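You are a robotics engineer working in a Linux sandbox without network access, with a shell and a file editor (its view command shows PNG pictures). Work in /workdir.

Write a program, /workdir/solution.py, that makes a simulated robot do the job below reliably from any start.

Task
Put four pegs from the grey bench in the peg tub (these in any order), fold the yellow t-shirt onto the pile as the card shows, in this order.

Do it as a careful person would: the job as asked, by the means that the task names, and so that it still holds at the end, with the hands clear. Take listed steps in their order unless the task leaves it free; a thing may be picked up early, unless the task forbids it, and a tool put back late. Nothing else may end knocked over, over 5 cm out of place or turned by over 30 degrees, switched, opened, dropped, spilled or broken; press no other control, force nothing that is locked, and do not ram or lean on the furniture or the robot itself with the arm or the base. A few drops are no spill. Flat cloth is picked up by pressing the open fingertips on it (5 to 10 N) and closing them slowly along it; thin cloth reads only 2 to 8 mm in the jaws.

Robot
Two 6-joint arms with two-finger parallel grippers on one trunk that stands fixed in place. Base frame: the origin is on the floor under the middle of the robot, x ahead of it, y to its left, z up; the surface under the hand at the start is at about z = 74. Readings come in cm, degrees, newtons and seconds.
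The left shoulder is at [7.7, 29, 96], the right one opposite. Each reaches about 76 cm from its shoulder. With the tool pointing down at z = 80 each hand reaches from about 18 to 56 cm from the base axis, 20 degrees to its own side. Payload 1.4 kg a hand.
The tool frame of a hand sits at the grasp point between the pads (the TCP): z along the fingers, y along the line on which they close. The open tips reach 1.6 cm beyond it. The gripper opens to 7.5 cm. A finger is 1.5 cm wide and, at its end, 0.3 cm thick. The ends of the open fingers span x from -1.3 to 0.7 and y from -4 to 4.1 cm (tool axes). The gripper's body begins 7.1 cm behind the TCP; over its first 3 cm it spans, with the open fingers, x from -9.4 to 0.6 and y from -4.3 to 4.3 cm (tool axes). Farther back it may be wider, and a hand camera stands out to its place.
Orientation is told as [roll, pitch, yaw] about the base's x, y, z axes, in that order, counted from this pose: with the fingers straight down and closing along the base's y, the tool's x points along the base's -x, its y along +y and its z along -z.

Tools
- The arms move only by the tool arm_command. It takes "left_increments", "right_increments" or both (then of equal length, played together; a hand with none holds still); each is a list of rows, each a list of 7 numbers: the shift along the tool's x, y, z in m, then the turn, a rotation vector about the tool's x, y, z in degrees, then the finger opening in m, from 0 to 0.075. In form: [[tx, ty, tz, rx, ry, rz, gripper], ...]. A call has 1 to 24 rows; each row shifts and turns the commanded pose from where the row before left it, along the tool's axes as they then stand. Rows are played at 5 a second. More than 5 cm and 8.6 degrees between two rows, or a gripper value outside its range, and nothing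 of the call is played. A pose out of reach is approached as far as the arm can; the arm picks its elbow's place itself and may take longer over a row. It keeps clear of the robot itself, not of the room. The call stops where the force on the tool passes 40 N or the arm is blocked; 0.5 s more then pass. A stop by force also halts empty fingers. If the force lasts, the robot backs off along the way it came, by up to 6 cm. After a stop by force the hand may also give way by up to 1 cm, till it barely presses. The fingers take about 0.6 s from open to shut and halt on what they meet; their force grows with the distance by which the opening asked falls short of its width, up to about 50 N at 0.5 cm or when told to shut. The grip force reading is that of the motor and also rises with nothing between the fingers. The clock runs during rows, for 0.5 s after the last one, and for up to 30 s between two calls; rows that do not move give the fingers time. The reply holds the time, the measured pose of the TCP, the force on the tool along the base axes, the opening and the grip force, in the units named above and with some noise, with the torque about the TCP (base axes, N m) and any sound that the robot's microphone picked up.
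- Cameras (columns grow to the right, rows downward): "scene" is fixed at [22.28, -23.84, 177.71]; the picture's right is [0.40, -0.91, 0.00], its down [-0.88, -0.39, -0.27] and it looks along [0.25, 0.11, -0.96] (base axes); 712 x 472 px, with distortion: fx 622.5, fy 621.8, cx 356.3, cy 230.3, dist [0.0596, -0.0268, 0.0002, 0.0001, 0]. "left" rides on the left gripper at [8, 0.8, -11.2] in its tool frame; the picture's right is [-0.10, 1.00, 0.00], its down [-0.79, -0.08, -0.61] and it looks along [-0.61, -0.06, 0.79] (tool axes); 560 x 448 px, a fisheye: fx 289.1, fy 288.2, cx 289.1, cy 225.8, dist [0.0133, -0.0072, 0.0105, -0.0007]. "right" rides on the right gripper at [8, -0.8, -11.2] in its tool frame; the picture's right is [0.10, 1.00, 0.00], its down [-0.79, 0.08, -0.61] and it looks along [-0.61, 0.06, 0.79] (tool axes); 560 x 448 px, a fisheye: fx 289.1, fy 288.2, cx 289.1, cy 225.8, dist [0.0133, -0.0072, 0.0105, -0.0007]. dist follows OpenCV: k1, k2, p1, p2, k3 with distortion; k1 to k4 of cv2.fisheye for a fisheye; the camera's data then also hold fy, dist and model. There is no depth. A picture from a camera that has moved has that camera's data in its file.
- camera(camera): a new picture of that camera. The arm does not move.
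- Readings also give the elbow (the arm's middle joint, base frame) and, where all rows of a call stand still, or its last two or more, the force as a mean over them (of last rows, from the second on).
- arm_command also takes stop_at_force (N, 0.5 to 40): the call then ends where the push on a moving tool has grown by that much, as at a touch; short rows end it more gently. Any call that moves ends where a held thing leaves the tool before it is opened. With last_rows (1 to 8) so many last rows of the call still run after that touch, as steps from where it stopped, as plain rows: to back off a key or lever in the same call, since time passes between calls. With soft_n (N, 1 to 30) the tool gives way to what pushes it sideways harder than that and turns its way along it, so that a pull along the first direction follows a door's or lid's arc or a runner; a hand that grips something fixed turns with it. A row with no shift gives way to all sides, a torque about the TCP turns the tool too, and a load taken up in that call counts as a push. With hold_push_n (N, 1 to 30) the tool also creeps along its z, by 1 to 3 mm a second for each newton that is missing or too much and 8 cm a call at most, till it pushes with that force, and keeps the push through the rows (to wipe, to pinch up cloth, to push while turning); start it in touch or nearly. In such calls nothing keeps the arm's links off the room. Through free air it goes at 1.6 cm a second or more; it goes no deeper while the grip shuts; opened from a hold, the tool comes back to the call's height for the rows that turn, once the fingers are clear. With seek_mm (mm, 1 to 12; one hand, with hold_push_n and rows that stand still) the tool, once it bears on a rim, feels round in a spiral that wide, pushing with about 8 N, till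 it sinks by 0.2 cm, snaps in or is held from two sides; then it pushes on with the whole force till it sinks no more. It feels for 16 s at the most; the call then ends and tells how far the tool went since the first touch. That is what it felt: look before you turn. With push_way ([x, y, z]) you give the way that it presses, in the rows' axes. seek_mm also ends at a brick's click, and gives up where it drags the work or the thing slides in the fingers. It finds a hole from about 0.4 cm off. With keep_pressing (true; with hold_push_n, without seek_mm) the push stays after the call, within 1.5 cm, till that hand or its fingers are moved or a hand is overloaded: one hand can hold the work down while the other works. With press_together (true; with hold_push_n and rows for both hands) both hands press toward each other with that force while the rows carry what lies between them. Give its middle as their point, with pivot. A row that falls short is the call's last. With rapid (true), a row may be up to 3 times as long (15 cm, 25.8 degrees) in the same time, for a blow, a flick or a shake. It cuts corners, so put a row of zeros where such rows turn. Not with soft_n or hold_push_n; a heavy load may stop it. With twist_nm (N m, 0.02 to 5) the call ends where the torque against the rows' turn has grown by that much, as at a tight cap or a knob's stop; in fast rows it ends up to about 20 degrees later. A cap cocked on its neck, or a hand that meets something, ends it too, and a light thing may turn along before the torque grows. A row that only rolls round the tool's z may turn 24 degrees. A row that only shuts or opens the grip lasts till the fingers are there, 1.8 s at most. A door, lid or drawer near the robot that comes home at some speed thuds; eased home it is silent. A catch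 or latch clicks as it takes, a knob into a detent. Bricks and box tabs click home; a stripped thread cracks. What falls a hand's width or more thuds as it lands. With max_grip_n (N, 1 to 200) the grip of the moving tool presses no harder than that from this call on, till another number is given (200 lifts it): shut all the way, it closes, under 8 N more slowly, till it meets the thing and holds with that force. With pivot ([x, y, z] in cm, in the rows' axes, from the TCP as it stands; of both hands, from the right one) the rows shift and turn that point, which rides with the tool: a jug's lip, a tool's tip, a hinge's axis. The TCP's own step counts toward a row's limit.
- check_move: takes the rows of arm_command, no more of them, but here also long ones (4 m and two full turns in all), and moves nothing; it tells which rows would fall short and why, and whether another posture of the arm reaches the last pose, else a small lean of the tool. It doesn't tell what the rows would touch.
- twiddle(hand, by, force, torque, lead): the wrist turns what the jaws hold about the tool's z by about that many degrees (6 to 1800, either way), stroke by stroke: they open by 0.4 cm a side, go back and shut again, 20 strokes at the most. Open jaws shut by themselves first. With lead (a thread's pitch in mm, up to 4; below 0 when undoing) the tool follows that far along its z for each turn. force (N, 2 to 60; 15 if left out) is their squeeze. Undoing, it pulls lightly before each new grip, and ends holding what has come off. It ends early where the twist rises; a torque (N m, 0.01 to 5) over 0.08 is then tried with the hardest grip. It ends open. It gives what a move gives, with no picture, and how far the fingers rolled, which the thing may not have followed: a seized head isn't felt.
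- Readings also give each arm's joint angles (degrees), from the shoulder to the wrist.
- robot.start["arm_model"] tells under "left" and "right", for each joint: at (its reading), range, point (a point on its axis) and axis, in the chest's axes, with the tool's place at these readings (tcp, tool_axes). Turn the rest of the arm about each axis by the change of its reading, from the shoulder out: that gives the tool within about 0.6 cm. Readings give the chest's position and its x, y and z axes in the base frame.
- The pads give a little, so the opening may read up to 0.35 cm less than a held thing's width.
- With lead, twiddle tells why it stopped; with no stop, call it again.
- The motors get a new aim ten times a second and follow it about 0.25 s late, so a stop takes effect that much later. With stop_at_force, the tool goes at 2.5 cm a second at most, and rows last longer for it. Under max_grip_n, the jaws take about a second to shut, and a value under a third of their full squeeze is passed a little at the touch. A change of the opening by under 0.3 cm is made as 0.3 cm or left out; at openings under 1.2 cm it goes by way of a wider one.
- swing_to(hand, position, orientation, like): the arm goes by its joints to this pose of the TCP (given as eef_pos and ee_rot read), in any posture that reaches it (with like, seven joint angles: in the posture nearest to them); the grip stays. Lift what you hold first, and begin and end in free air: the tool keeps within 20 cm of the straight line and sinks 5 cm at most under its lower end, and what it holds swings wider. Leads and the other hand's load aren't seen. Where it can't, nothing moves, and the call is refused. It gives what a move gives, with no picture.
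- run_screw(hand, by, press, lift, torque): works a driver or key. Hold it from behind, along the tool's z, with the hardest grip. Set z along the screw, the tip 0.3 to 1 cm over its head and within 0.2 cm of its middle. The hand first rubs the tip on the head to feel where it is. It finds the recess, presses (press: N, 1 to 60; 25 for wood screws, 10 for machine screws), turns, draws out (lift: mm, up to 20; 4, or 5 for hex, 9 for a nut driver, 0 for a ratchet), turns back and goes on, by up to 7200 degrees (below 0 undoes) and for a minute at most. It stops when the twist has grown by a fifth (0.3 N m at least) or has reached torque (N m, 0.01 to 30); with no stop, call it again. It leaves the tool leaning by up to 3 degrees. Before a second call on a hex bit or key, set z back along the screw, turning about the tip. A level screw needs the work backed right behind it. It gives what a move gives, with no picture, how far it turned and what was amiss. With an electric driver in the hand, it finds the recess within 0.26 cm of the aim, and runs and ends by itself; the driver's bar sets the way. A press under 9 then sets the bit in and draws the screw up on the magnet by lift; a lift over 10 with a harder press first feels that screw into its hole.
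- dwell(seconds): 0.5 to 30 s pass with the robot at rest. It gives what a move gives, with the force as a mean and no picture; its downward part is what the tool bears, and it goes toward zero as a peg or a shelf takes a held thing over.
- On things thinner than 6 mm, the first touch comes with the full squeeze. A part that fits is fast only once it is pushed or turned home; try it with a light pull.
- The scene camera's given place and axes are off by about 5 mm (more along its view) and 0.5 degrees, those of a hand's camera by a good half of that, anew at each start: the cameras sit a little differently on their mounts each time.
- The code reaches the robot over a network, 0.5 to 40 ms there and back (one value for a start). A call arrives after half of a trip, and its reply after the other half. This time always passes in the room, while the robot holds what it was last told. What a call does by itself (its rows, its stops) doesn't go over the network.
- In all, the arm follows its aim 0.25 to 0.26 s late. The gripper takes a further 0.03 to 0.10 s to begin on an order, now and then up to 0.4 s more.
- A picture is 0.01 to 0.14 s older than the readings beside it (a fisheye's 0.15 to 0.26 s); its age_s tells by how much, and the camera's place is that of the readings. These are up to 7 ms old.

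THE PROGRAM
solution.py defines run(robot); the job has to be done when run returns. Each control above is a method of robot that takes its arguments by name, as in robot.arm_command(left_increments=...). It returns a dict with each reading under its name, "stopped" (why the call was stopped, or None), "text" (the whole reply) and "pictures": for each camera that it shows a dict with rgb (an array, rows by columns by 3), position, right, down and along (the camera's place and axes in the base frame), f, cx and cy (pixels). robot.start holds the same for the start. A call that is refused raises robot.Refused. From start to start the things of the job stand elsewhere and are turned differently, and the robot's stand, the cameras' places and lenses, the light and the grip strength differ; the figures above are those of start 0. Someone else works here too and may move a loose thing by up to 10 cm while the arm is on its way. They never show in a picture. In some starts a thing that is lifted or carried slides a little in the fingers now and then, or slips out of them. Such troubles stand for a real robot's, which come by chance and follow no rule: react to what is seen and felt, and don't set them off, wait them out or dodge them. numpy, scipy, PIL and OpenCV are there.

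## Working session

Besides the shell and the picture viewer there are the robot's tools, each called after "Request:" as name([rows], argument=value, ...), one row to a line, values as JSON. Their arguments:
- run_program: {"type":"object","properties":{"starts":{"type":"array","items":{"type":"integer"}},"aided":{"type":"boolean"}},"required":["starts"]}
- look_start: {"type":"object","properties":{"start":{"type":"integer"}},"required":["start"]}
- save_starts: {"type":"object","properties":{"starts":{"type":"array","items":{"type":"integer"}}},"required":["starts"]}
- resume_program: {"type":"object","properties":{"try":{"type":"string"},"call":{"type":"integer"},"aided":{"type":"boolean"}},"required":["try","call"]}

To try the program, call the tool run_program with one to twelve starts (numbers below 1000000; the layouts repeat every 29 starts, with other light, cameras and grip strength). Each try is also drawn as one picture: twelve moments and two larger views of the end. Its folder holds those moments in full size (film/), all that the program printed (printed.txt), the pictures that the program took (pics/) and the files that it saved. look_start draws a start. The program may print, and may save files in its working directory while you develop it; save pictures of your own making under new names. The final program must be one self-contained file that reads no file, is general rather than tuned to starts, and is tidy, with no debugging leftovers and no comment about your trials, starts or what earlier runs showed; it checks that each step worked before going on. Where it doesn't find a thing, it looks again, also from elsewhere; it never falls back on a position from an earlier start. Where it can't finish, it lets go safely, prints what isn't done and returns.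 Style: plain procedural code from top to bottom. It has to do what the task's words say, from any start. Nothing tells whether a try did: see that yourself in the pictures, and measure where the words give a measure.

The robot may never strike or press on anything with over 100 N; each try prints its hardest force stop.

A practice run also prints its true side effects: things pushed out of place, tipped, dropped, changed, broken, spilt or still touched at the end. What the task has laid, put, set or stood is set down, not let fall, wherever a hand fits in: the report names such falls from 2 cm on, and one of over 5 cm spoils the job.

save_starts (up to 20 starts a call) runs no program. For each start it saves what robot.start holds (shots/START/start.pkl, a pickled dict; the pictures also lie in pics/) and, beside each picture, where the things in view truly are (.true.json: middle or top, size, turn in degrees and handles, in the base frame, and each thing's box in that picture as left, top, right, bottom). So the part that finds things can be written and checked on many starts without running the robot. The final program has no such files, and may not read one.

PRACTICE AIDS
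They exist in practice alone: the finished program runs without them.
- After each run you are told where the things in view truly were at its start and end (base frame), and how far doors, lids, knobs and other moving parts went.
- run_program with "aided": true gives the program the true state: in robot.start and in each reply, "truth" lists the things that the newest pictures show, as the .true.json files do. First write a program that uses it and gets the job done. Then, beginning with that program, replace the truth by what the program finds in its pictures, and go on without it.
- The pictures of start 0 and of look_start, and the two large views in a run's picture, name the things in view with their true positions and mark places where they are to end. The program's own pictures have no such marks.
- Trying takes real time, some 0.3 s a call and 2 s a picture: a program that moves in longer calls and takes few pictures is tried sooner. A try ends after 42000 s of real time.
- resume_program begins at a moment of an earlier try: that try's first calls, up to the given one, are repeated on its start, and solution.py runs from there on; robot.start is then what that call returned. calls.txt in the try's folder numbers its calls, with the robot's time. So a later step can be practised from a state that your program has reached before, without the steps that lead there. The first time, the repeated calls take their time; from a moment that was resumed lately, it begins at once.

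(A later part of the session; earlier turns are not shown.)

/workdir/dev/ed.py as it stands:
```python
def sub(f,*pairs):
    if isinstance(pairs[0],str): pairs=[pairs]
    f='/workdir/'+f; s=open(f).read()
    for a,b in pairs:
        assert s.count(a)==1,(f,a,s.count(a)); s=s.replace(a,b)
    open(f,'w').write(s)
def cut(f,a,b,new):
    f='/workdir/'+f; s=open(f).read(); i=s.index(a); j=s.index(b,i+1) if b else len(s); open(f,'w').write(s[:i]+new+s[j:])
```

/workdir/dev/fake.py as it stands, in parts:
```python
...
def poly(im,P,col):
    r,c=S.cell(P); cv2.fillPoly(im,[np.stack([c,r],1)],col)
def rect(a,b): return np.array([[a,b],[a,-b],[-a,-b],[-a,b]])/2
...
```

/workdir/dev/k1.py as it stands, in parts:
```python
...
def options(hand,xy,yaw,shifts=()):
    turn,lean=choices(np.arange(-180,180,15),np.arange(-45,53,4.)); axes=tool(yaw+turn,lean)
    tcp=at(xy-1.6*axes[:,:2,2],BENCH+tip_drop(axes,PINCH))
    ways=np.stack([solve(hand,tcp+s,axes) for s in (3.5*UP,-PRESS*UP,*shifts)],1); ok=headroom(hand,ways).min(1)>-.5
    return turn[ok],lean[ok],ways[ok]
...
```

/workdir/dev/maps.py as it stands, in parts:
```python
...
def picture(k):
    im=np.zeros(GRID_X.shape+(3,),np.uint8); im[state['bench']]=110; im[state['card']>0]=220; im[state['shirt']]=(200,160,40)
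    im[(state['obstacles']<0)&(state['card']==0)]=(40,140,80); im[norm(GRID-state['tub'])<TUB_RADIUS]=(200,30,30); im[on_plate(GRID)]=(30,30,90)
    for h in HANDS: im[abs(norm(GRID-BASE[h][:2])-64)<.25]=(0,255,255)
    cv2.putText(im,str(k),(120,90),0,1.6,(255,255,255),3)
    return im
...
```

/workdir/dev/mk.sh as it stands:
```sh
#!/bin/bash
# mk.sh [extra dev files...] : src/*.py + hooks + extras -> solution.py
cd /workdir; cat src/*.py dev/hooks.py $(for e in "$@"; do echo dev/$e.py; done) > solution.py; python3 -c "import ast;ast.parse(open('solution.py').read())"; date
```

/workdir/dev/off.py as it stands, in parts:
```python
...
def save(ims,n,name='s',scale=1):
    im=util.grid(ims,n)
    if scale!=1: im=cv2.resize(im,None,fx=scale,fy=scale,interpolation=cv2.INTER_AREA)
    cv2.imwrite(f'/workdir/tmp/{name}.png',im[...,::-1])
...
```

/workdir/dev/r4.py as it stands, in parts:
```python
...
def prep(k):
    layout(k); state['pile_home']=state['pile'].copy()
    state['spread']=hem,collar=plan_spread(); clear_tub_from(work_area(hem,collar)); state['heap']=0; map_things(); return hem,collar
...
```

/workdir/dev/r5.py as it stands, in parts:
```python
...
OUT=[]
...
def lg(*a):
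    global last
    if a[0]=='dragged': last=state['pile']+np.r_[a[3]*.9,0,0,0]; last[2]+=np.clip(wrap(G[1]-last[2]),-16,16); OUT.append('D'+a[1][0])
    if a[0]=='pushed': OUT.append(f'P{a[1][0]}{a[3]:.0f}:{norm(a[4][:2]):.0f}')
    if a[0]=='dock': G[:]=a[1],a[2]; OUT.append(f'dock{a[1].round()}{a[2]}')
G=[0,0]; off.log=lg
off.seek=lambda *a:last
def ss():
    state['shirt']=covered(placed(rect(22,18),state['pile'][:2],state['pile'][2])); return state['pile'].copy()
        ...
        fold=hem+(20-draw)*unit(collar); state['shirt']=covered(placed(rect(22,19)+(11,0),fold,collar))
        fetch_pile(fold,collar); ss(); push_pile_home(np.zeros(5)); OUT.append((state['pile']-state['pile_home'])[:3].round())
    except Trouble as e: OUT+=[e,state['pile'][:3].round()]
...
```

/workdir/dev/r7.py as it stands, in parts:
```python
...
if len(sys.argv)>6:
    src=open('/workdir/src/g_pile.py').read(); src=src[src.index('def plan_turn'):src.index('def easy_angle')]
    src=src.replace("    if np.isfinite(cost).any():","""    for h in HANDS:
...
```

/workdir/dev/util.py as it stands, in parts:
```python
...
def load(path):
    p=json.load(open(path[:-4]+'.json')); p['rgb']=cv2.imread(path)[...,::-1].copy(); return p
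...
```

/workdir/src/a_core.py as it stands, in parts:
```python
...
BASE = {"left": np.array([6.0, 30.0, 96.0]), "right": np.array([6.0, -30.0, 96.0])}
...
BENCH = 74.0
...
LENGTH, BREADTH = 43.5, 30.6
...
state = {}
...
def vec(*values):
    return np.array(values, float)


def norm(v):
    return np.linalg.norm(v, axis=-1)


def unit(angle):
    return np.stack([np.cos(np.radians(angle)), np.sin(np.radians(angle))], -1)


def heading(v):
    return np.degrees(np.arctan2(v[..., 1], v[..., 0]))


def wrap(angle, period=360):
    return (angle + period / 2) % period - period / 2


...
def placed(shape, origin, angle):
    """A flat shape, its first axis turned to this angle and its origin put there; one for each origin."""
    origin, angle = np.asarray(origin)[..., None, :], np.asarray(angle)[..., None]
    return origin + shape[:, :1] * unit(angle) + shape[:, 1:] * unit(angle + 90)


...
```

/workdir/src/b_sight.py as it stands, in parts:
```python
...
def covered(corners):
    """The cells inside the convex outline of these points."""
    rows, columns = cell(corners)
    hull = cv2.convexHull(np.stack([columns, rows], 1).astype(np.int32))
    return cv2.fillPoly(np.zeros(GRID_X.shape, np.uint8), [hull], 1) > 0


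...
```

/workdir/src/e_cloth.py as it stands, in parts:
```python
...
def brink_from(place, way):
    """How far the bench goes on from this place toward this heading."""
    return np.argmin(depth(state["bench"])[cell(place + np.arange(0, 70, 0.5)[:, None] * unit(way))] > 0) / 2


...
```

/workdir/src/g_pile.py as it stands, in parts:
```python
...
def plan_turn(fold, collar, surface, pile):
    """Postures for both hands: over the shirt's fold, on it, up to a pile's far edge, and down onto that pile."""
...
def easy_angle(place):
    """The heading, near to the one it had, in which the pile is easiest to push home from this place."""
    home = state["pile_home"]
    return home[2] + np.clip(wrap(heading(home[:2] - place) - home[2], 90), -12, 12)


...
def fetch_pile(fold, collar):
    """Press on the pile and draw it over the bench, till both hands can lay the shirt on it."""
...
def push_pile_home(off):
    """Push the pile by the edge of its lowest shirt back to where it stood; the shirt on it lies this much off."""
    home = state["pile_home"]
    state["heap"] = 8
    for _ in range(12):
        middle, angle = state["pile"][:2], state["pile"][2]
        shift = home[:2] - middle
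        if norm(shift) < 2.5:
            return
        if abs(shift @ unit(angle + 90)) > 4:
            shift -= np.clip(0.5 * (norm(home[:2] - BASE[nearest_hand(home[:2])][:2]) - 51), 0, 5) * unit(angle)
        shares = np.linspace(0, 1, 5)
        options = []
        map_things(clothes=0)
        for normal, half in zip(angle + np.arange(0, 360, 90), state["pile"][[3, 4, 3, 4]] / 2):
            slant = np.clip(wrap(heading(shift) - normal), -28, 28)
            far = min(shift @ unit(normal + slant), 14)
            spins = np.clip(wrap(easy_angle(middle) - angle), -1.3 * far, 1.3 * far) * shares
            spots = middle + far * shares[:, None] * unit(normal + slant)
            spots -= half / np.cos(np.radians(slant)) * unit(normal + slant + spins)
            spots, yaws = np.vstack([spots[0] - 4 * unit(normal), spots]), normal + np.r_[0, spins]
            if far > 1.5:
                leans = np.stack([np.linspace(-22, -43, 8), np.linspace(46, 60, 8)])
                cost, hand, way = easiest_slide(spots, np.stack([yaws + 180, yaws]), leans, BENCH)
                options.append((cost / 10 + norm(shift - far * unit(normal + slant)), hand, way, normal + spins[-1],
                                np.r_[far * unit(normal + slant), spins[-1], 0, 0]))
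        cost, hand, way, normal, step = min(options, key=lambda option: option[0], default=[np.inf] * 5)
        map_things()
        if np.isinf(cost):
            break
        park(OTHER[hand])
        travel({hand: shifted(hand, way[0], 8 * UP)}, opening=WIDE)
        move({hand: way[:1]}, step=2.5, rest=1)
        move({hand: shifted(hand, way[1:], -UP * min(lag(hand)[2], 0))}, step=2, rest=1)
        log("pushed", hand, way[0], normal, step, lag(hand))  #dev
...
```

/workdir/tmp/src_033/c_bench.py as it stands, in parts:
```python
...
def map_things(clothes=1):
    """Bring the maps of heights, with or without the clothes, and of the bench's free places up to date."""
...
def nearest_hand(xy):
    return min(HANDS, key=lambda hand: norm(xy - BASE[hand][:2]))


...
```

```bash
cd /workdir; python3 - <<'E'
import sys; sys.path.insert(0,'dev')
from ed import *
sub('dev/r5.py',("""    if a[0]=='pushed': OUT.append(f'P{a[1][0]}{a[3]:.0f}:{norm(a[4][:2]):.0f}')""",
"""    if a[0]=='pushed':
        OUT.append(f'P{a[1][0]}{a[3]:.0f}:{norm(a[4][:2]):.0f}')
        n=unit(a[3]-a[4][2]/2); s=a[4][:2]; a[4][:2]=(s@n)*n+(s-(s@n)*n)*R.uniform(0.1,1)+R.normal(0,.5,2); a[4][2]+=R.normal(0,.45*norm(s))"""),
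("G=[0,0];","R=np.random.default_rng(1); G=[0,0];"),
("fetch_pile(fold,collar); ss(); push_pile_home(np.zeros(5)); OUT.append((state['pile']-state['pile_home'])[:3].round())",
"""f=f'/workdir/tmp/dock{k}.pkl'
        if not os.path.exists(f): fetch_pile(fold,collar); pickle.dump(state['pile'],open(f,'wb'))
        OUT[1:]=[state['pile_home'][:3].round()]
        for rep in range(6):
            state['pile']=pickle.load(open(f,'rb')); ss(); n=len(OUT)
            try: push_pile_home(np.zeros(5)); OUT[n:]=[len(OUT)-n,(state['pile']-state['pile_home'])[:3].round().astype(int)]
            except Trouble: OUT+=['FAIL',(state['pile']-state['pile_home'])[:3].round()]"""))
E
(python3 dev/r5.py 0 1 2 3 5 6 7 8 9 10 11 12 13 > tmp/a.txt & python3 dev/r5.py 14 15 17 18 19 20 21 22 23 24 25 26 28 > tmp/b.txt; wait); cat tmp/a.txt tmp/b.txt | cut -c1-330
```

```text
0 [ 63. -70. -17.] 5 [ 0 -1 11] Pr265:14 Pr252:14 Pr-29:13 Pr-31:3 FAIL [  2.   6. -12.] 4 [  1   1 -14] 4 [ 2  2 -8] Pr265:14 Pr265:14 Pr-16:12 Pr-15:3 FAIL [1. 6. 1.] 5 [ 0 -2 11] 7
1 [ 48. -72. -22.] 4 [ 0 -1  4] 4 [0 0 9] 4 [-1  1  7] 4 [ 0  1 13] 4 [ 0  0 21] 4 [0 0 8] 8
2 [ 49. -62. -11.] 2 [-1 -1 24] 3 [ 0  0 -1] 3 [ 0  0 13] 3 [ 0  0 -2] 2 [-2  0 12] 3 [ 0 -1  4] 5
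3 [ 46. -50. -22.] 2 [-2  0 13] 2 [-1 -1 14] 2 [ 0  0 11] 2 [ 0  0 13] 2 [-1  0 10] 2 [-1  0 16] 4
5 [ 48. -60. -15.] 2 [ 0  0 21] 3 [ 0  1 12] 2 [-2  0 14] 2 [-2  0  7] 3 [-2  0  7] 2 [-1  1  5] 4
6 [ 53. -43. -17.] 2 [-1 -1 -1] 1 [-1  0 15] 2 [ 0  0 15] 2 [0 0 8] 1 [-2  0 17] 3 [ 0 -2 18] 4
7 [60. 10.] [65. 42.] lay 4.0 home [ 33. -41.   0.] there is no place where both hands reach the pile [ 33. -41.   0.] 5
8 [ 46. -53. -15.] 2 [-1  0 13] 2 [-1  1  9] 2 [-2  0  8] 2 [-2  1 19] 2 [ 0  1 11] 2 [-1  0 19] 6
9 [ 41. -59.  -4.] 3 [ 0  0 -5] 3 [0 1 0] 3 [0 0 1] 3 [ 1  0 -9] 3 [0 0 1] 3 [-1 -1  0] 7
10 [ 51. -56. -15.] 3 [-2 -2 16] 3 [-1  0 13] 3 [-2 -1 15] 4 [ 0 -2  1] 6 [  1   0 -11] 3 [-1 -1 -5] 6
11 [ 45. -48.  32.] Pr290:14 Pr297:2 FAIL [ 4. -0. -6.] 1 [ 1  2 -2] 2 [  3  -1 -19] 2 [ 3  0 -8] 1 [  0   0 -16] Pr290:14 Pr287:3 FAIL [  4.  -1. -16.] 4
12 [ 57. -57.  -3.] 3 [1 0 8] 3 [0 0 2] 3 [-1  1 12] 3 [-2 -1  9] 3 [-1  1 11] 3 [0 0 3] 5
13 [ 50. -49.  27.] 1 [0 1 1] 1 [  0   0 -14] 1 [ 0  0 -3] 1 [  0   0 -10] 1 [0 1 1] 1 [ -1   0 -14] 2
14 [ 43. -48.   7.] 1 [  0   1 -19] 1 [ 0  0 -7] 1 [ 0  0 -7] 1 [ 0  0 -7] 1 [  0   0 -12] 1 [ 0  1 -4] 5
15 [ 64. -57.  16.] 3 [1 1 2] 3 [ 0  0 -2] 3 [ 0 -1 -1] 3 [ 0  1 12] 3 [0 0 0] 2 [-2  0 14] 4
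17 [ 55. -59.  36.] 2 [ -2  -1 -10] 2 [  0  -1 -21] 2 [ -1  -1 -12] 3 [ 0 -1 -3] 2 [ -2  -1 -17] 2 [-1 -1 -9] 3
18 [ 51. -55.  -4.] 2 [-1  0  9] 2 [ 0 -1 12] 2 [ 0  1 13] 2 [ 0 -1 17] 2 [ 0 -1 28] 2 [-1  0 18] 4
19 [ 44. -64. -16.] 2 [-2  2  6] 2 [ 0  0 24] 4 [ 0 -1  6] 2 [-2  0 14] 2 [-2  1  5] 2 [-1  0 16] 4
20 [ 53. -45.  19.] 1 [0 0 5] 1 [0 0 3] 1 [0 0 4] 1 [ 0 -1 -1] 1 [-1  0  5] 1 [0 0 8] 2
21 [ 64. -11.] [64. 16.] lay 12.0 home [ 41. -76. -29.] dock[ 45. -35.]20.0 Dr Dr Dr there is no place where both hands reach the pile [ 45. -35.  19.] 5
22 [ 41. -67.  34.] Pr292:14 Pr305:14 Pr307:2 FAIL [10.  2.  4.] 2 [2 1 9] Pr292:14 Pr311:14 Pr307:2 FAIL [7. 2. 2.] Pr292:14 Pr310:14 Pr316:2 FAIL [ 9.  4. 12.] Pr292:14 Pr316:14 FAIL [ 5.  1. 10.] Pr292:14 Pr309:14 Pr305:3 FAIL [10.  2.  1.] 5
23 [ 39. -56.   7.] 2 [  2  -1 -15] 2 [  2   1 -23] 2 [  0   2 -15] 2 [  2   1 -19] 2 [  1   1 -20] 2 [ 2  1 -6] 5
24 [ 55. -51. -25.] 4 [ 0  0 -1] 3 [ 0 -1  4] 3 [ 0  0 10] 4 [  1   0 -17] 7 [0 0 6] Pr257:14 Pr-35:13 Pr-28:3 FAIL [ 5.  5. -4.] 7
25 [ 47. -50.  22.] 3 [ 2 -1  0] 2 [  1   1 -12] 2 [ 2  0 -8] 2 [  1   0 -13] 2 [ 2  1 -2] 2 [ -1   0 -16] 10
26 [ 52. -58.  -8.] 2 [-1  1 18] 2 [-1  0  5] 3 [ 0  0 15] 2 [-2  1 11] 3 [-1 -1  8] 2 [-2  0  8] 4
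28 [ 47. -30.  -4.] 0 [0 0 0] 0 [0 0 0] 0 [0 0 0] 0 [0 0 0] 0 [0 0 0] 0 [0 0 0] 1
```

```bash
cd /workdir; for f in runs/030*/log.txt; do if grep -q pushed $f; then echo $f; sed -n '/checkpoint docked/,$p' $f | grep "pushed\|pile now\|stack\| off " | cut -c1-210; fi; done
```

```text
runs/030_start117/log.txt
775:1199/5832 stack ('gree', [47.2, -36.2, 77.1], -88.0, None, None) ('blue', [47.2, -37.1, 75.0], -90.0, None, None) ('t-sh', [45.4, -35.9, 79.8], None, 82.6, [[56.6, -28.7, 79.1], [37.2, -27.0, 79.2], [36.5, 
775:1199/5832 off [-0.3,-0.8,-3.6,-0.1,2.9]
778:1208/5858 pushed right [24.7,54.7,82.5,51.1,110.5,-67.4] 260.6 [-0.5,-14.0,-13.0,0.0,0.0] [-0.2,-0.1,0.3]
786:1217/5869 stack ('gree', [46.3, -50.8, 77.1], -101.0, None, None) ('blue', [46.5, -50.9, 75.0], -99.0, None, None) ('t-sh', [44.6, -50.3, 79.8], None, 82.6, [[57.1, -45.8, 79.1], [38.5, -39.7, 79.2], [33.7,
786:1217/5869 pile now [44.8,-49.7,-17.6,20.6,17.4]
789:1226/5894 pushed right [4.8,54.6,82.8,51.4,110.3,-66.0] 260.6 [0.1,-14.0,8.1,0.0,0.0] [0.0,-0.1,0.3]
797:1236/5905 stack ('gree', [44.7, -64.9, 77.1], -102.0, None, None) ('blue', [45.0, -65.0, 75.0], -99.0, None, None) ('t-sh', [43.0, -64.3, 79.8], None, 82.6, [[55.6, -59.9, 79.1], [37.0, -53.7, 79.2], [32.1,
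797:1236/5905 pile now [42.7,-63.7,-1.5,20.6,17.4]
800:1244/5927 pushed right [-16.1,39.6,113.0,21.6,111.3,-105.7] 257.4 [2.2,-8.3,-11.2,0.0,0.0] [-0.2,-0.2,0.7]
808:1254/5943 stack ('gree', [46.7, -73.7, 77.1], -100.0, None, None) ('blue', [47.1, -71.1, 75.0], -96.0, None, None) ('t-sh', [45.0, -73.3, 79.7], None, 82.6, [[57.4, -68.6, 79.1], [38.7, -62.8, 79.3], [34.3,
808:1254/5943 pile now [45.1,-72.5,-7.4,20.6,17.4]
811:1259/5954 pushed right [-70.7,48.2,95.0,11.8,50.0,-54.0] -9.4 [3.5,0.4,-2.0,0.0,0.0] [-0.1,-0.3,0.3]
819:1267/5967 stack ('gree', [49.3, -73.8, 77.1], -101.0, None, None) ('blue', [49.6, -71.3, 75.0], -96.0, None, None) ('t-sh', [47.6, -73.4, 79.7], None, 82.6, [[60.2, -69.0, 79.1], [41.6, -62.7, 79.3], [36.8,
819:1267/5967 pile now [48.1,-72.5,-10.5,20.6,17.4]
runs/030_start124/log.txt
535:877/3515 stack ('gree', [44.3, -28.8, 77.1], -89.0, None, None) ('blue', [44.4, -30.5, 75.0], -93.0, None, None) ('t-sh', [43.3, -28.2, 79.6], None, 82.3, [[55.0, -35.6, 79.1], [53.6, -18.2, 78.7], [34.3, -
535:877/3515 off [0.3,-0.4,1.7,0.7,4.0]
538:885/3555 pushed right [34.9,57.6,76.9,58.5,107.9,-53.1] 267.6 [1.6,-13.9,-2.4,0.0,0.0] [-0.0,0.2,0.2]
546:894/3579 stack ('gree', [44.9, -42.4, 77.1], -96.0, None, None) ('blue', [45.2, -42.8, 75.0], -95.0, None, None) ('t-sh', [44.0, -41.7, 79.6], None, 82.3, [[55.3, -32.7, 78.3], [36.1, -31.8, 80.4], [33.4, -
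546:894/3579 pile now [43.2,-41.9,-8.2,21.0,17.8]
549:902/3615 pushed right [18.3,46.9,98.5,44.9,109.6,-61.7] 267.6 [2.9,-10.9,5.8,0.0,0.0] [-0.1,-0.0,0.3]
557:912/3636 stack ('gree', [46.6, -53.2, 77.1], -96.0, None, None) ('blue', [46.8, -53.2, 75.0], -94.0, None, None) ('t-sh', [45.7, -52.6, 79.6], None, 82.3, [[56.9, -43.5, 78.0], [37.9, -42.7, 80.6], [35.0, -
557:912/3636 pile now [45.1,-53.0,-6.7,21.0,17.8]
runs/030_start129/log.txt
534:843/3362 stack ('gree', [49.1, -36.8, 77.1], -77.0, None, None) ('blue', [49.4, -37.0, 75.0], -80.0, None, None) ('t-sh', [47.8, -37.3, 79.7], None, 82.8, [[59.8, -44.6, 78.7], [54.5, -25.7, 79.1], [37.6, -
534:843/3362 off [-0.3,-1.3,-0.3,-0.5,2.3]
537:852/3389 pushed right [24.4,48.2,95.5,40.5,111.6,-78.8] 285.7 [2.3,-12.2,1.7,0.0,0.0] [0.0,0.3,0.0]
545:862/3399 stack ('gree', [51.7, -48.8, 77.1], -76.0, None, None) ('blue', [51.9, -48.3, 75.0], -76.0, None, None) ('t-sh', [50.4, -49.5, 79.7], None, 82.8, [[62.5, -56.5, 78.4], [56.8, -37.7, 79.0], [40.0, -
545:862/3399 pile now [50.2,-48.8,15.6,21.2,17.7]
runs/030_start133/log.txt
706:1172/5325 stack ('gree', [51.2, -32.0, 77.1], -67.0, None, None) ('blue', [51.4, -33.0, 75.0], -70.0, None, None) ('t-sh', [50.7, -32.2, 79.9], None, 82.2, [[63.6, -34.6, 80.1], [57.5, -21.0, 79.5], [39.0, 
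706:1172/5325 off [0.6,-0.1,0.3,-0.0,3.2]
709:1181/5355 pushed right [29.4,50.1,91.7,39.7,112.0,-86.1] 294.2 [2.1,-13.8,-1.6,0.0,0.0] [0.3,-0.1,0.6]
717:1191/5373 stack ('gree', [55.1, -45.7, 77.1], -69.0, None, None) ('blue', [54.3, -43.8, 75.0], -66.0, None, None) ('t-sh', [54.6, -46.1, 79.9], None, 82.2, [[67.4, -49.0, 80.0], [61.9, -35.1, 79.5], [43.0, 
717:1191/5373 pile now [53.6,-46.0,25.3,21.0,17.3]
720:1198/5402 pushed right [8.3,44.4,101.4,17.3,133.5,66.3] 294.2 [1.0,-13.5,-1.1,0.0,0.0] [0.7,0.3,0.6]
728:1206/5422 stack ('gree', [60.3, -58.7, 77.1], -56.0, None, None) ('blue', [58.7, -56.3, 75.0], -52.0, None, None) ('t-sh', [59.9, -59.2, 79.9], None, 82.1, [[73.1, -59.1, 80.0], [64.4, -46.9, 79.5], [47.6, 
728:1206/5422 pile now [59.7,-58.6,36.4,21.0,17.3]
```

```bash
cd /workdir; python3 - <<'E'
import sys; sys.path.insert(0,'dev')
from ed import *
sub('dev/r5.py',("R.uniform(0.1,1)","R.uniform(0.45,1)"),(".45*norm(s)",".3*norm(s)"))
sub('src/g_pile.py',("home[2], 90), -12, 12)","home[2], 90), -17, 17)"),
("""        if abs(shift @ unit(angle + 90)) > 4:
            shift -= np.clip(0.5 * (norm(home[:2] - BASE[nearest_hand(home[:2])][:2]) - 51), 0, 5) * unit(angle)
""","""        aside = abs(shift @ unit(angle + 90)) > 3
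        nearer = np.clip(0.5 * (norm(home[:2] - BASE[nearest_hand(home[:2])][:2]) - 51), 1, 5)
        shift -= aside * nearer * unit(angle)
"""),
("""                options.append((cost / 10 + norm(shift - far * unit(normal + slant)), hand, way, normal + spins[-1],
                                np.r_[far * unit(normal + slant), spins[-1], 0, 0]))
""","""                left_over = shift - far * unit(normal + slant)
                cost = cost / 10 + norm(left_over) + 3 * aside * abs(left_over @ unit(angle + 90))
                options.append((cost, hand, way, normal + spins[-1], np.r_[shift - left_over, spins[-1], 0, 0]))
"""))
E
rm tmp/dock*.pkl; (python3 dev/r5.py 0 1 2 3 5 6 7 8 9 10 11 12 13 > tmp/a.txt & python3 dev/r5.py 14 15 17 18 19 20 21 22 23 24 25 26 28 > tmp/b.txt; wait); cat tmp/a.txt tmp/b.txt | cut -c1-330
```

```text
0 [ 63. -70. -17.] 4 [  0   0 -16] 4 [  0   2 -18] 4 [  0   0 -18] 4 [  0   0 -19] Pr270:14 Pr254:14 Pr-33:13 FAIL [ -1.   6. -13.] 4 [  1   1 -17] 6
1 [ 48. -72. -22.] 4 [ 0  0 12] 4 [-1 -1 18] 4 [ 0  0 16] 4 [ 0  0 10] 4 [ 0  0 12] 4 [-1  0 24] 8
2 [ 49. -62. -11.] 2 [-2  1 10] 2 [ 0  0 19] 2 [-1  0 14] 2 [-2  0 17] 2 [-1  0 19] 3 [ 0  0 14] 4
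3 [ 46. -50. -22.] 2 [-2 -1 18] 2 [-2  0 16] 2 [-1 -1 15] 2 [-2  0 11] 2 [-1 -1 18] 2 [-1  0 16] 4
5 [ 48. -60. -15.] 2 [-1  0 18] 2 [-1  1 14] 2 [-1  1 23] 2 [-1  0 23] 2 [-2  0 16] 2 [-2  2 17] 3
6 [ 53. -43. -17.] 2 [ 0 -1 17] 2 [ 0  0 14] 1 [-2  0 16] 1 [-2  0 15] 2 [ 1  0 16] 1 [-2  1 11] 3
7 [ 33. -41.   0.] FAIL [ 12.  19. -20.] FAIL [ 12.  19. -20.] FAIL [ 12.  19. -20.] FAIL [ 12.  19. -20.] FAIL [ 12.  19. -20.] FAIL [ 12.  19. -20.] 5
8 [ 46. -53. -15.] 2 [ 0  0 16] 2 [-1  1 18] 2 [-1  1 10] 2 [-1  0 24] 2 [-1  0 19] 2 [-1  1 17] 7
9 [ 41. -59.  -4.] 3 [-1  1  4] 3 [-1  1  2] 3 [-1  0 -7] 3 [-1  0  4] 3 [-1  0  9] 3 [-1 -1  4] 7
10 [ 51. -56. -15.] 3 [ 1 -1 12] 2 [-2 -1  4] 3 [ 0 -1  4] 2 [-2 -1  6] 2 [-1  1 20] 2 [-1  0 14] 4
11 [ 45. -48.  32.] 1 [  1   0 -19] 1 [  1   2 -12] 1 [  0   1 -16] 1 [  1   1 -13] 1 [  0   1 -18] 2 [  2   1 -13] 3
12 [ 57. -57.  -3.] 3 [ 0  0 13] 3 [-1  0 11] 3 [ 0  0 14] 3 [ 0  0 14] 3 [ 0  1 16] 3 [ 0  1 14] 4
13 [ 50. -49.  27.] 1 [-2 -1 -9] 1 [ -1   0 -11] 1 [ -1   0 -13] 1 [ 0 -1 -8] 1 [ -1   0 -16] 1 [ 0  0 -2] 2
14 [ 43. -48.   7.] 1 [  0   1 -16] 1 [ 0  0 -8] 1 [-1  0 -8] 1 [-1  0 -8] 1 [ -1   0 -12] 1 [-1  1 -6] 4
15 [ 64. -57.  16.] 3 [1 1 8] 3 [0 0 6] 3 [ 0 -1  6] 3 [ 0  1 15] 3 [0 0 6] 3 [-1  1 12] 4
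17 [ 55. -59.  36.] 2 [ -2  -1 -10] 2 [ -2  -1 -15] 2 [ -2  -1 -12] 3 [ 0  0 -7] 3 [  1   0 -17] 2 [ -2   0 -15] 4
18 [ 51. -55.  -4.] 2 [-1 -1 17] 2 [-1  1 18] 2 [-1 -1 20] 2 [-1 -1 28] 2 [-1  0 21] 2 [-1  0 13] 4
19 [ 44. -64. -16.] 2 [-1  0 24] 2 [-1  1 12] 2 [-1  0 16] 2 [-1  0 19] 2 [-1  1 12] 2 [-1  0 20] 4
20 [ 53. -45.  19.] 1 [0 0 5] 1 [-1  0  4] 1 [-1  0  5] 1 [-1 -1  1] 1 [-1  0  5] 1 [-1 -1  7] 2
21 [ 64. -11.] [64. 16.] lay 12.0 home [ 41. -76. -29.] dock[ 45. -35.]20.0 Dr Dr Dr there is no place where both hands reach the pile [ 45. -35.  19.] 5
22 [ 41. -67.  34.] Pr287:14 Pr302:14 FAIL [4. 2. 1.] 2 [  1   1 -20] 2 [  1   1 -16] 3 [  1   1 -16] Pr287:14 Pr311:14 Pr308:2 FAIL [6. 0. 5.] 2 [  1   1 -18] 4
23 [ 39. -56.   7.] 2 [ -1   2 -17] 2 [  0  -1 -19] 2 [  0   1 -24] 2 [ -1   2 -18] 2 [  0   1 -22] 2 [  0   1 -22] 5
24 [ 55. -51. -25.] 3 [ 0  0 10] 3 [ 0 -1  3] 2 [-1  1  8] 3 [ 0  0 11] 3 [0 1 5] 3 [-1  0  0] 5
25 [ 47. -50.  22.] 2 [  1   0 -18] 2 [  1   0 -12] 2 [ -1   0 -18] 2 [ -1   0 -15] 2 [  0   1 -15] 2 [ -1  -1 -16] 10
26 [ 52. -58.  -8.] 3 [ 1 -1 13] 2 [-1 -1 15] 2 [-2  0 13] 2 [-1  0 22] 2 [-1  0 12] 2 [ 0 -1 20] 4
28 [ 47. -30.  -4.] 0 [0 0 0] 0 [0 0 0] 0 [0 0 0] 0 [0 0 0] 0 [0 0 0] 0 [0 0 0] 1
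```

```bash
cd /workdir; python3 - <<'E'
import sys; sys.path.insert(0,'dev')
from ed import *
sub('src/g_pile.py',("""    return home[2] + np.clip(wrap(heading(home[:2] - place) - home[2], 90), -17, 17)""",
"""    most = np.clip(0.6 * norm(home[:2] - place), 10, 20)
    return home[2] + np.clip(wrap(heading(home[:2] - place) - home[2], 90), -most, most)"""),
("- 51), 1, 5)","- 50), 1, 9)"))
E
cat > dev/t2.py <<'E'
from r4 import *
np.set_printoptions(precision=1,suppress=True,linewidth=200)
ims=[]
for k in (21,7,10,4,16,27):
    hem,collar=prep(k); im=picture(k); poly(im,placed(vec((0,-15),(0,15),(43,15),(43,-15)),hem,collar),(255,255,0))
    draw=np.clip(max(24.5-(hem+38.4*unit(collar))[0], LENGTH-4-brink_from(hem,collar)),0,9)
    fold=hem+(20-draw)*unit(collar); state['shirt']=covered(placed(rect(22,19)+(11,0),fold,collar)); poly(im,placed(rect(22,19)+(11,0),fold,collar),(255,0,255)); ims.append(im[30:600,60:])
    if k in (21,7):
      print(k,fold,collar)
      for a in (-20,0,20):
        print(a); 
        for x in range(58,30,-4):
            s=''
            for y in range(-4,-42,-3):
                state['pile'][:3]=x,y,a; map_things(); s+='#' if plan_turn(fold,collar,BENCH,state['pile']) else '.'
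            print(x,s)
save(ims,3,scale=.7)
E
python3 dev/t2.py
```

```text
21 [ 44.2 -13.4] 187.5
-20
58 ..##.........
54 .............
50 .............
46 .............
42 .............
38 .............
34 .............
0
58 .............
54 .............
50 .............
46 .............
42 ...........#.
38 ...........##
34 .............
20
58 ...#.........
54 ..........#..
50 ..........##.
46 ...........##
42 ...........##
38 .............
34 .............
7 [42.7 19.8] 150.0
-20
58 .............
54 .............
50 ....###......
46 ########.....
42 #######.#....
38 .............
34 .............
0
58 .............
54 .............
50 .............
46 #............
42 #............
38 .............
34 .............
20
58 .............
54 .............
50 .............
46 .............
42 .............
38 .............
34 .............
```

View /workdir/tmp/s.png

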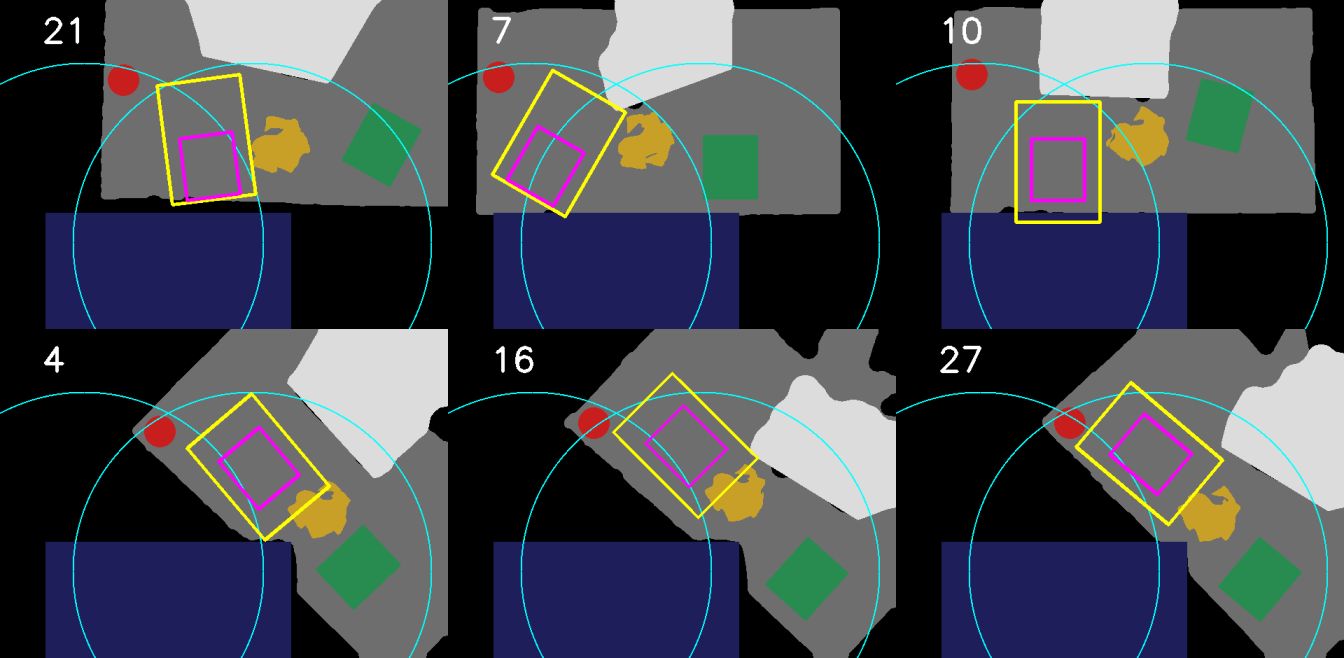

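```bash
cd /workdir; (python3 dev/r5.py 0 22 24 15 1 > tmp/a.txt & (dev/mk.sh; cd dev; python3 fake.py 12); wait); cat tmp/a.txt | cut -c1-300
```

```text
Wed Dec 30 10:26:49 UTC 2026
12 662
0 [ 63. -70. -17.] 4 [ 0  0 -9] Pr273:14 Pr253:14 FAIL [-14.  12.   5.] 4 [ -1   0 -10] 4 [  0   1 -12] 4 [  0   1 -11] 4 [  1   1 -10] 4
22 [ 41. -67.  34.] Pr286:14 Pr306:14 Pr304:5 FAIL [ 5. -0.  1.] Pr286:14 Pr307:14 Pr300:2 FAIL [ 5.  0. -4.] 3 [ 1 -1 -5] 3 [ 3  0 -6] 2 [  2   1 -10] 3 [ 1  0 -7] 4
24 [ 55. -51. -25.] 3 [0 1 5] 3 [-1  0  9] 3 [ 0 -1 11] 4 [ 0  0 -7] Pr262:14 FAIL [-6. 13. 14.] 4 [ 0  0 -6] 4
15 [ 64. -57.  16.] 3 [ 0  0 -1] 3 [0 0 4] 3 [ 0 -1  0] 3 [1 0 1] 3 [0 0 3] 3 [0 1 3] 4
1 [ 48. -72. -22.] 4 [0 0 9] 4 [ 0  0 10] 4 [ 0 -1  9] 4 [1 0 3] 4 [1 0 0] 4 [0 0 5] 5
```

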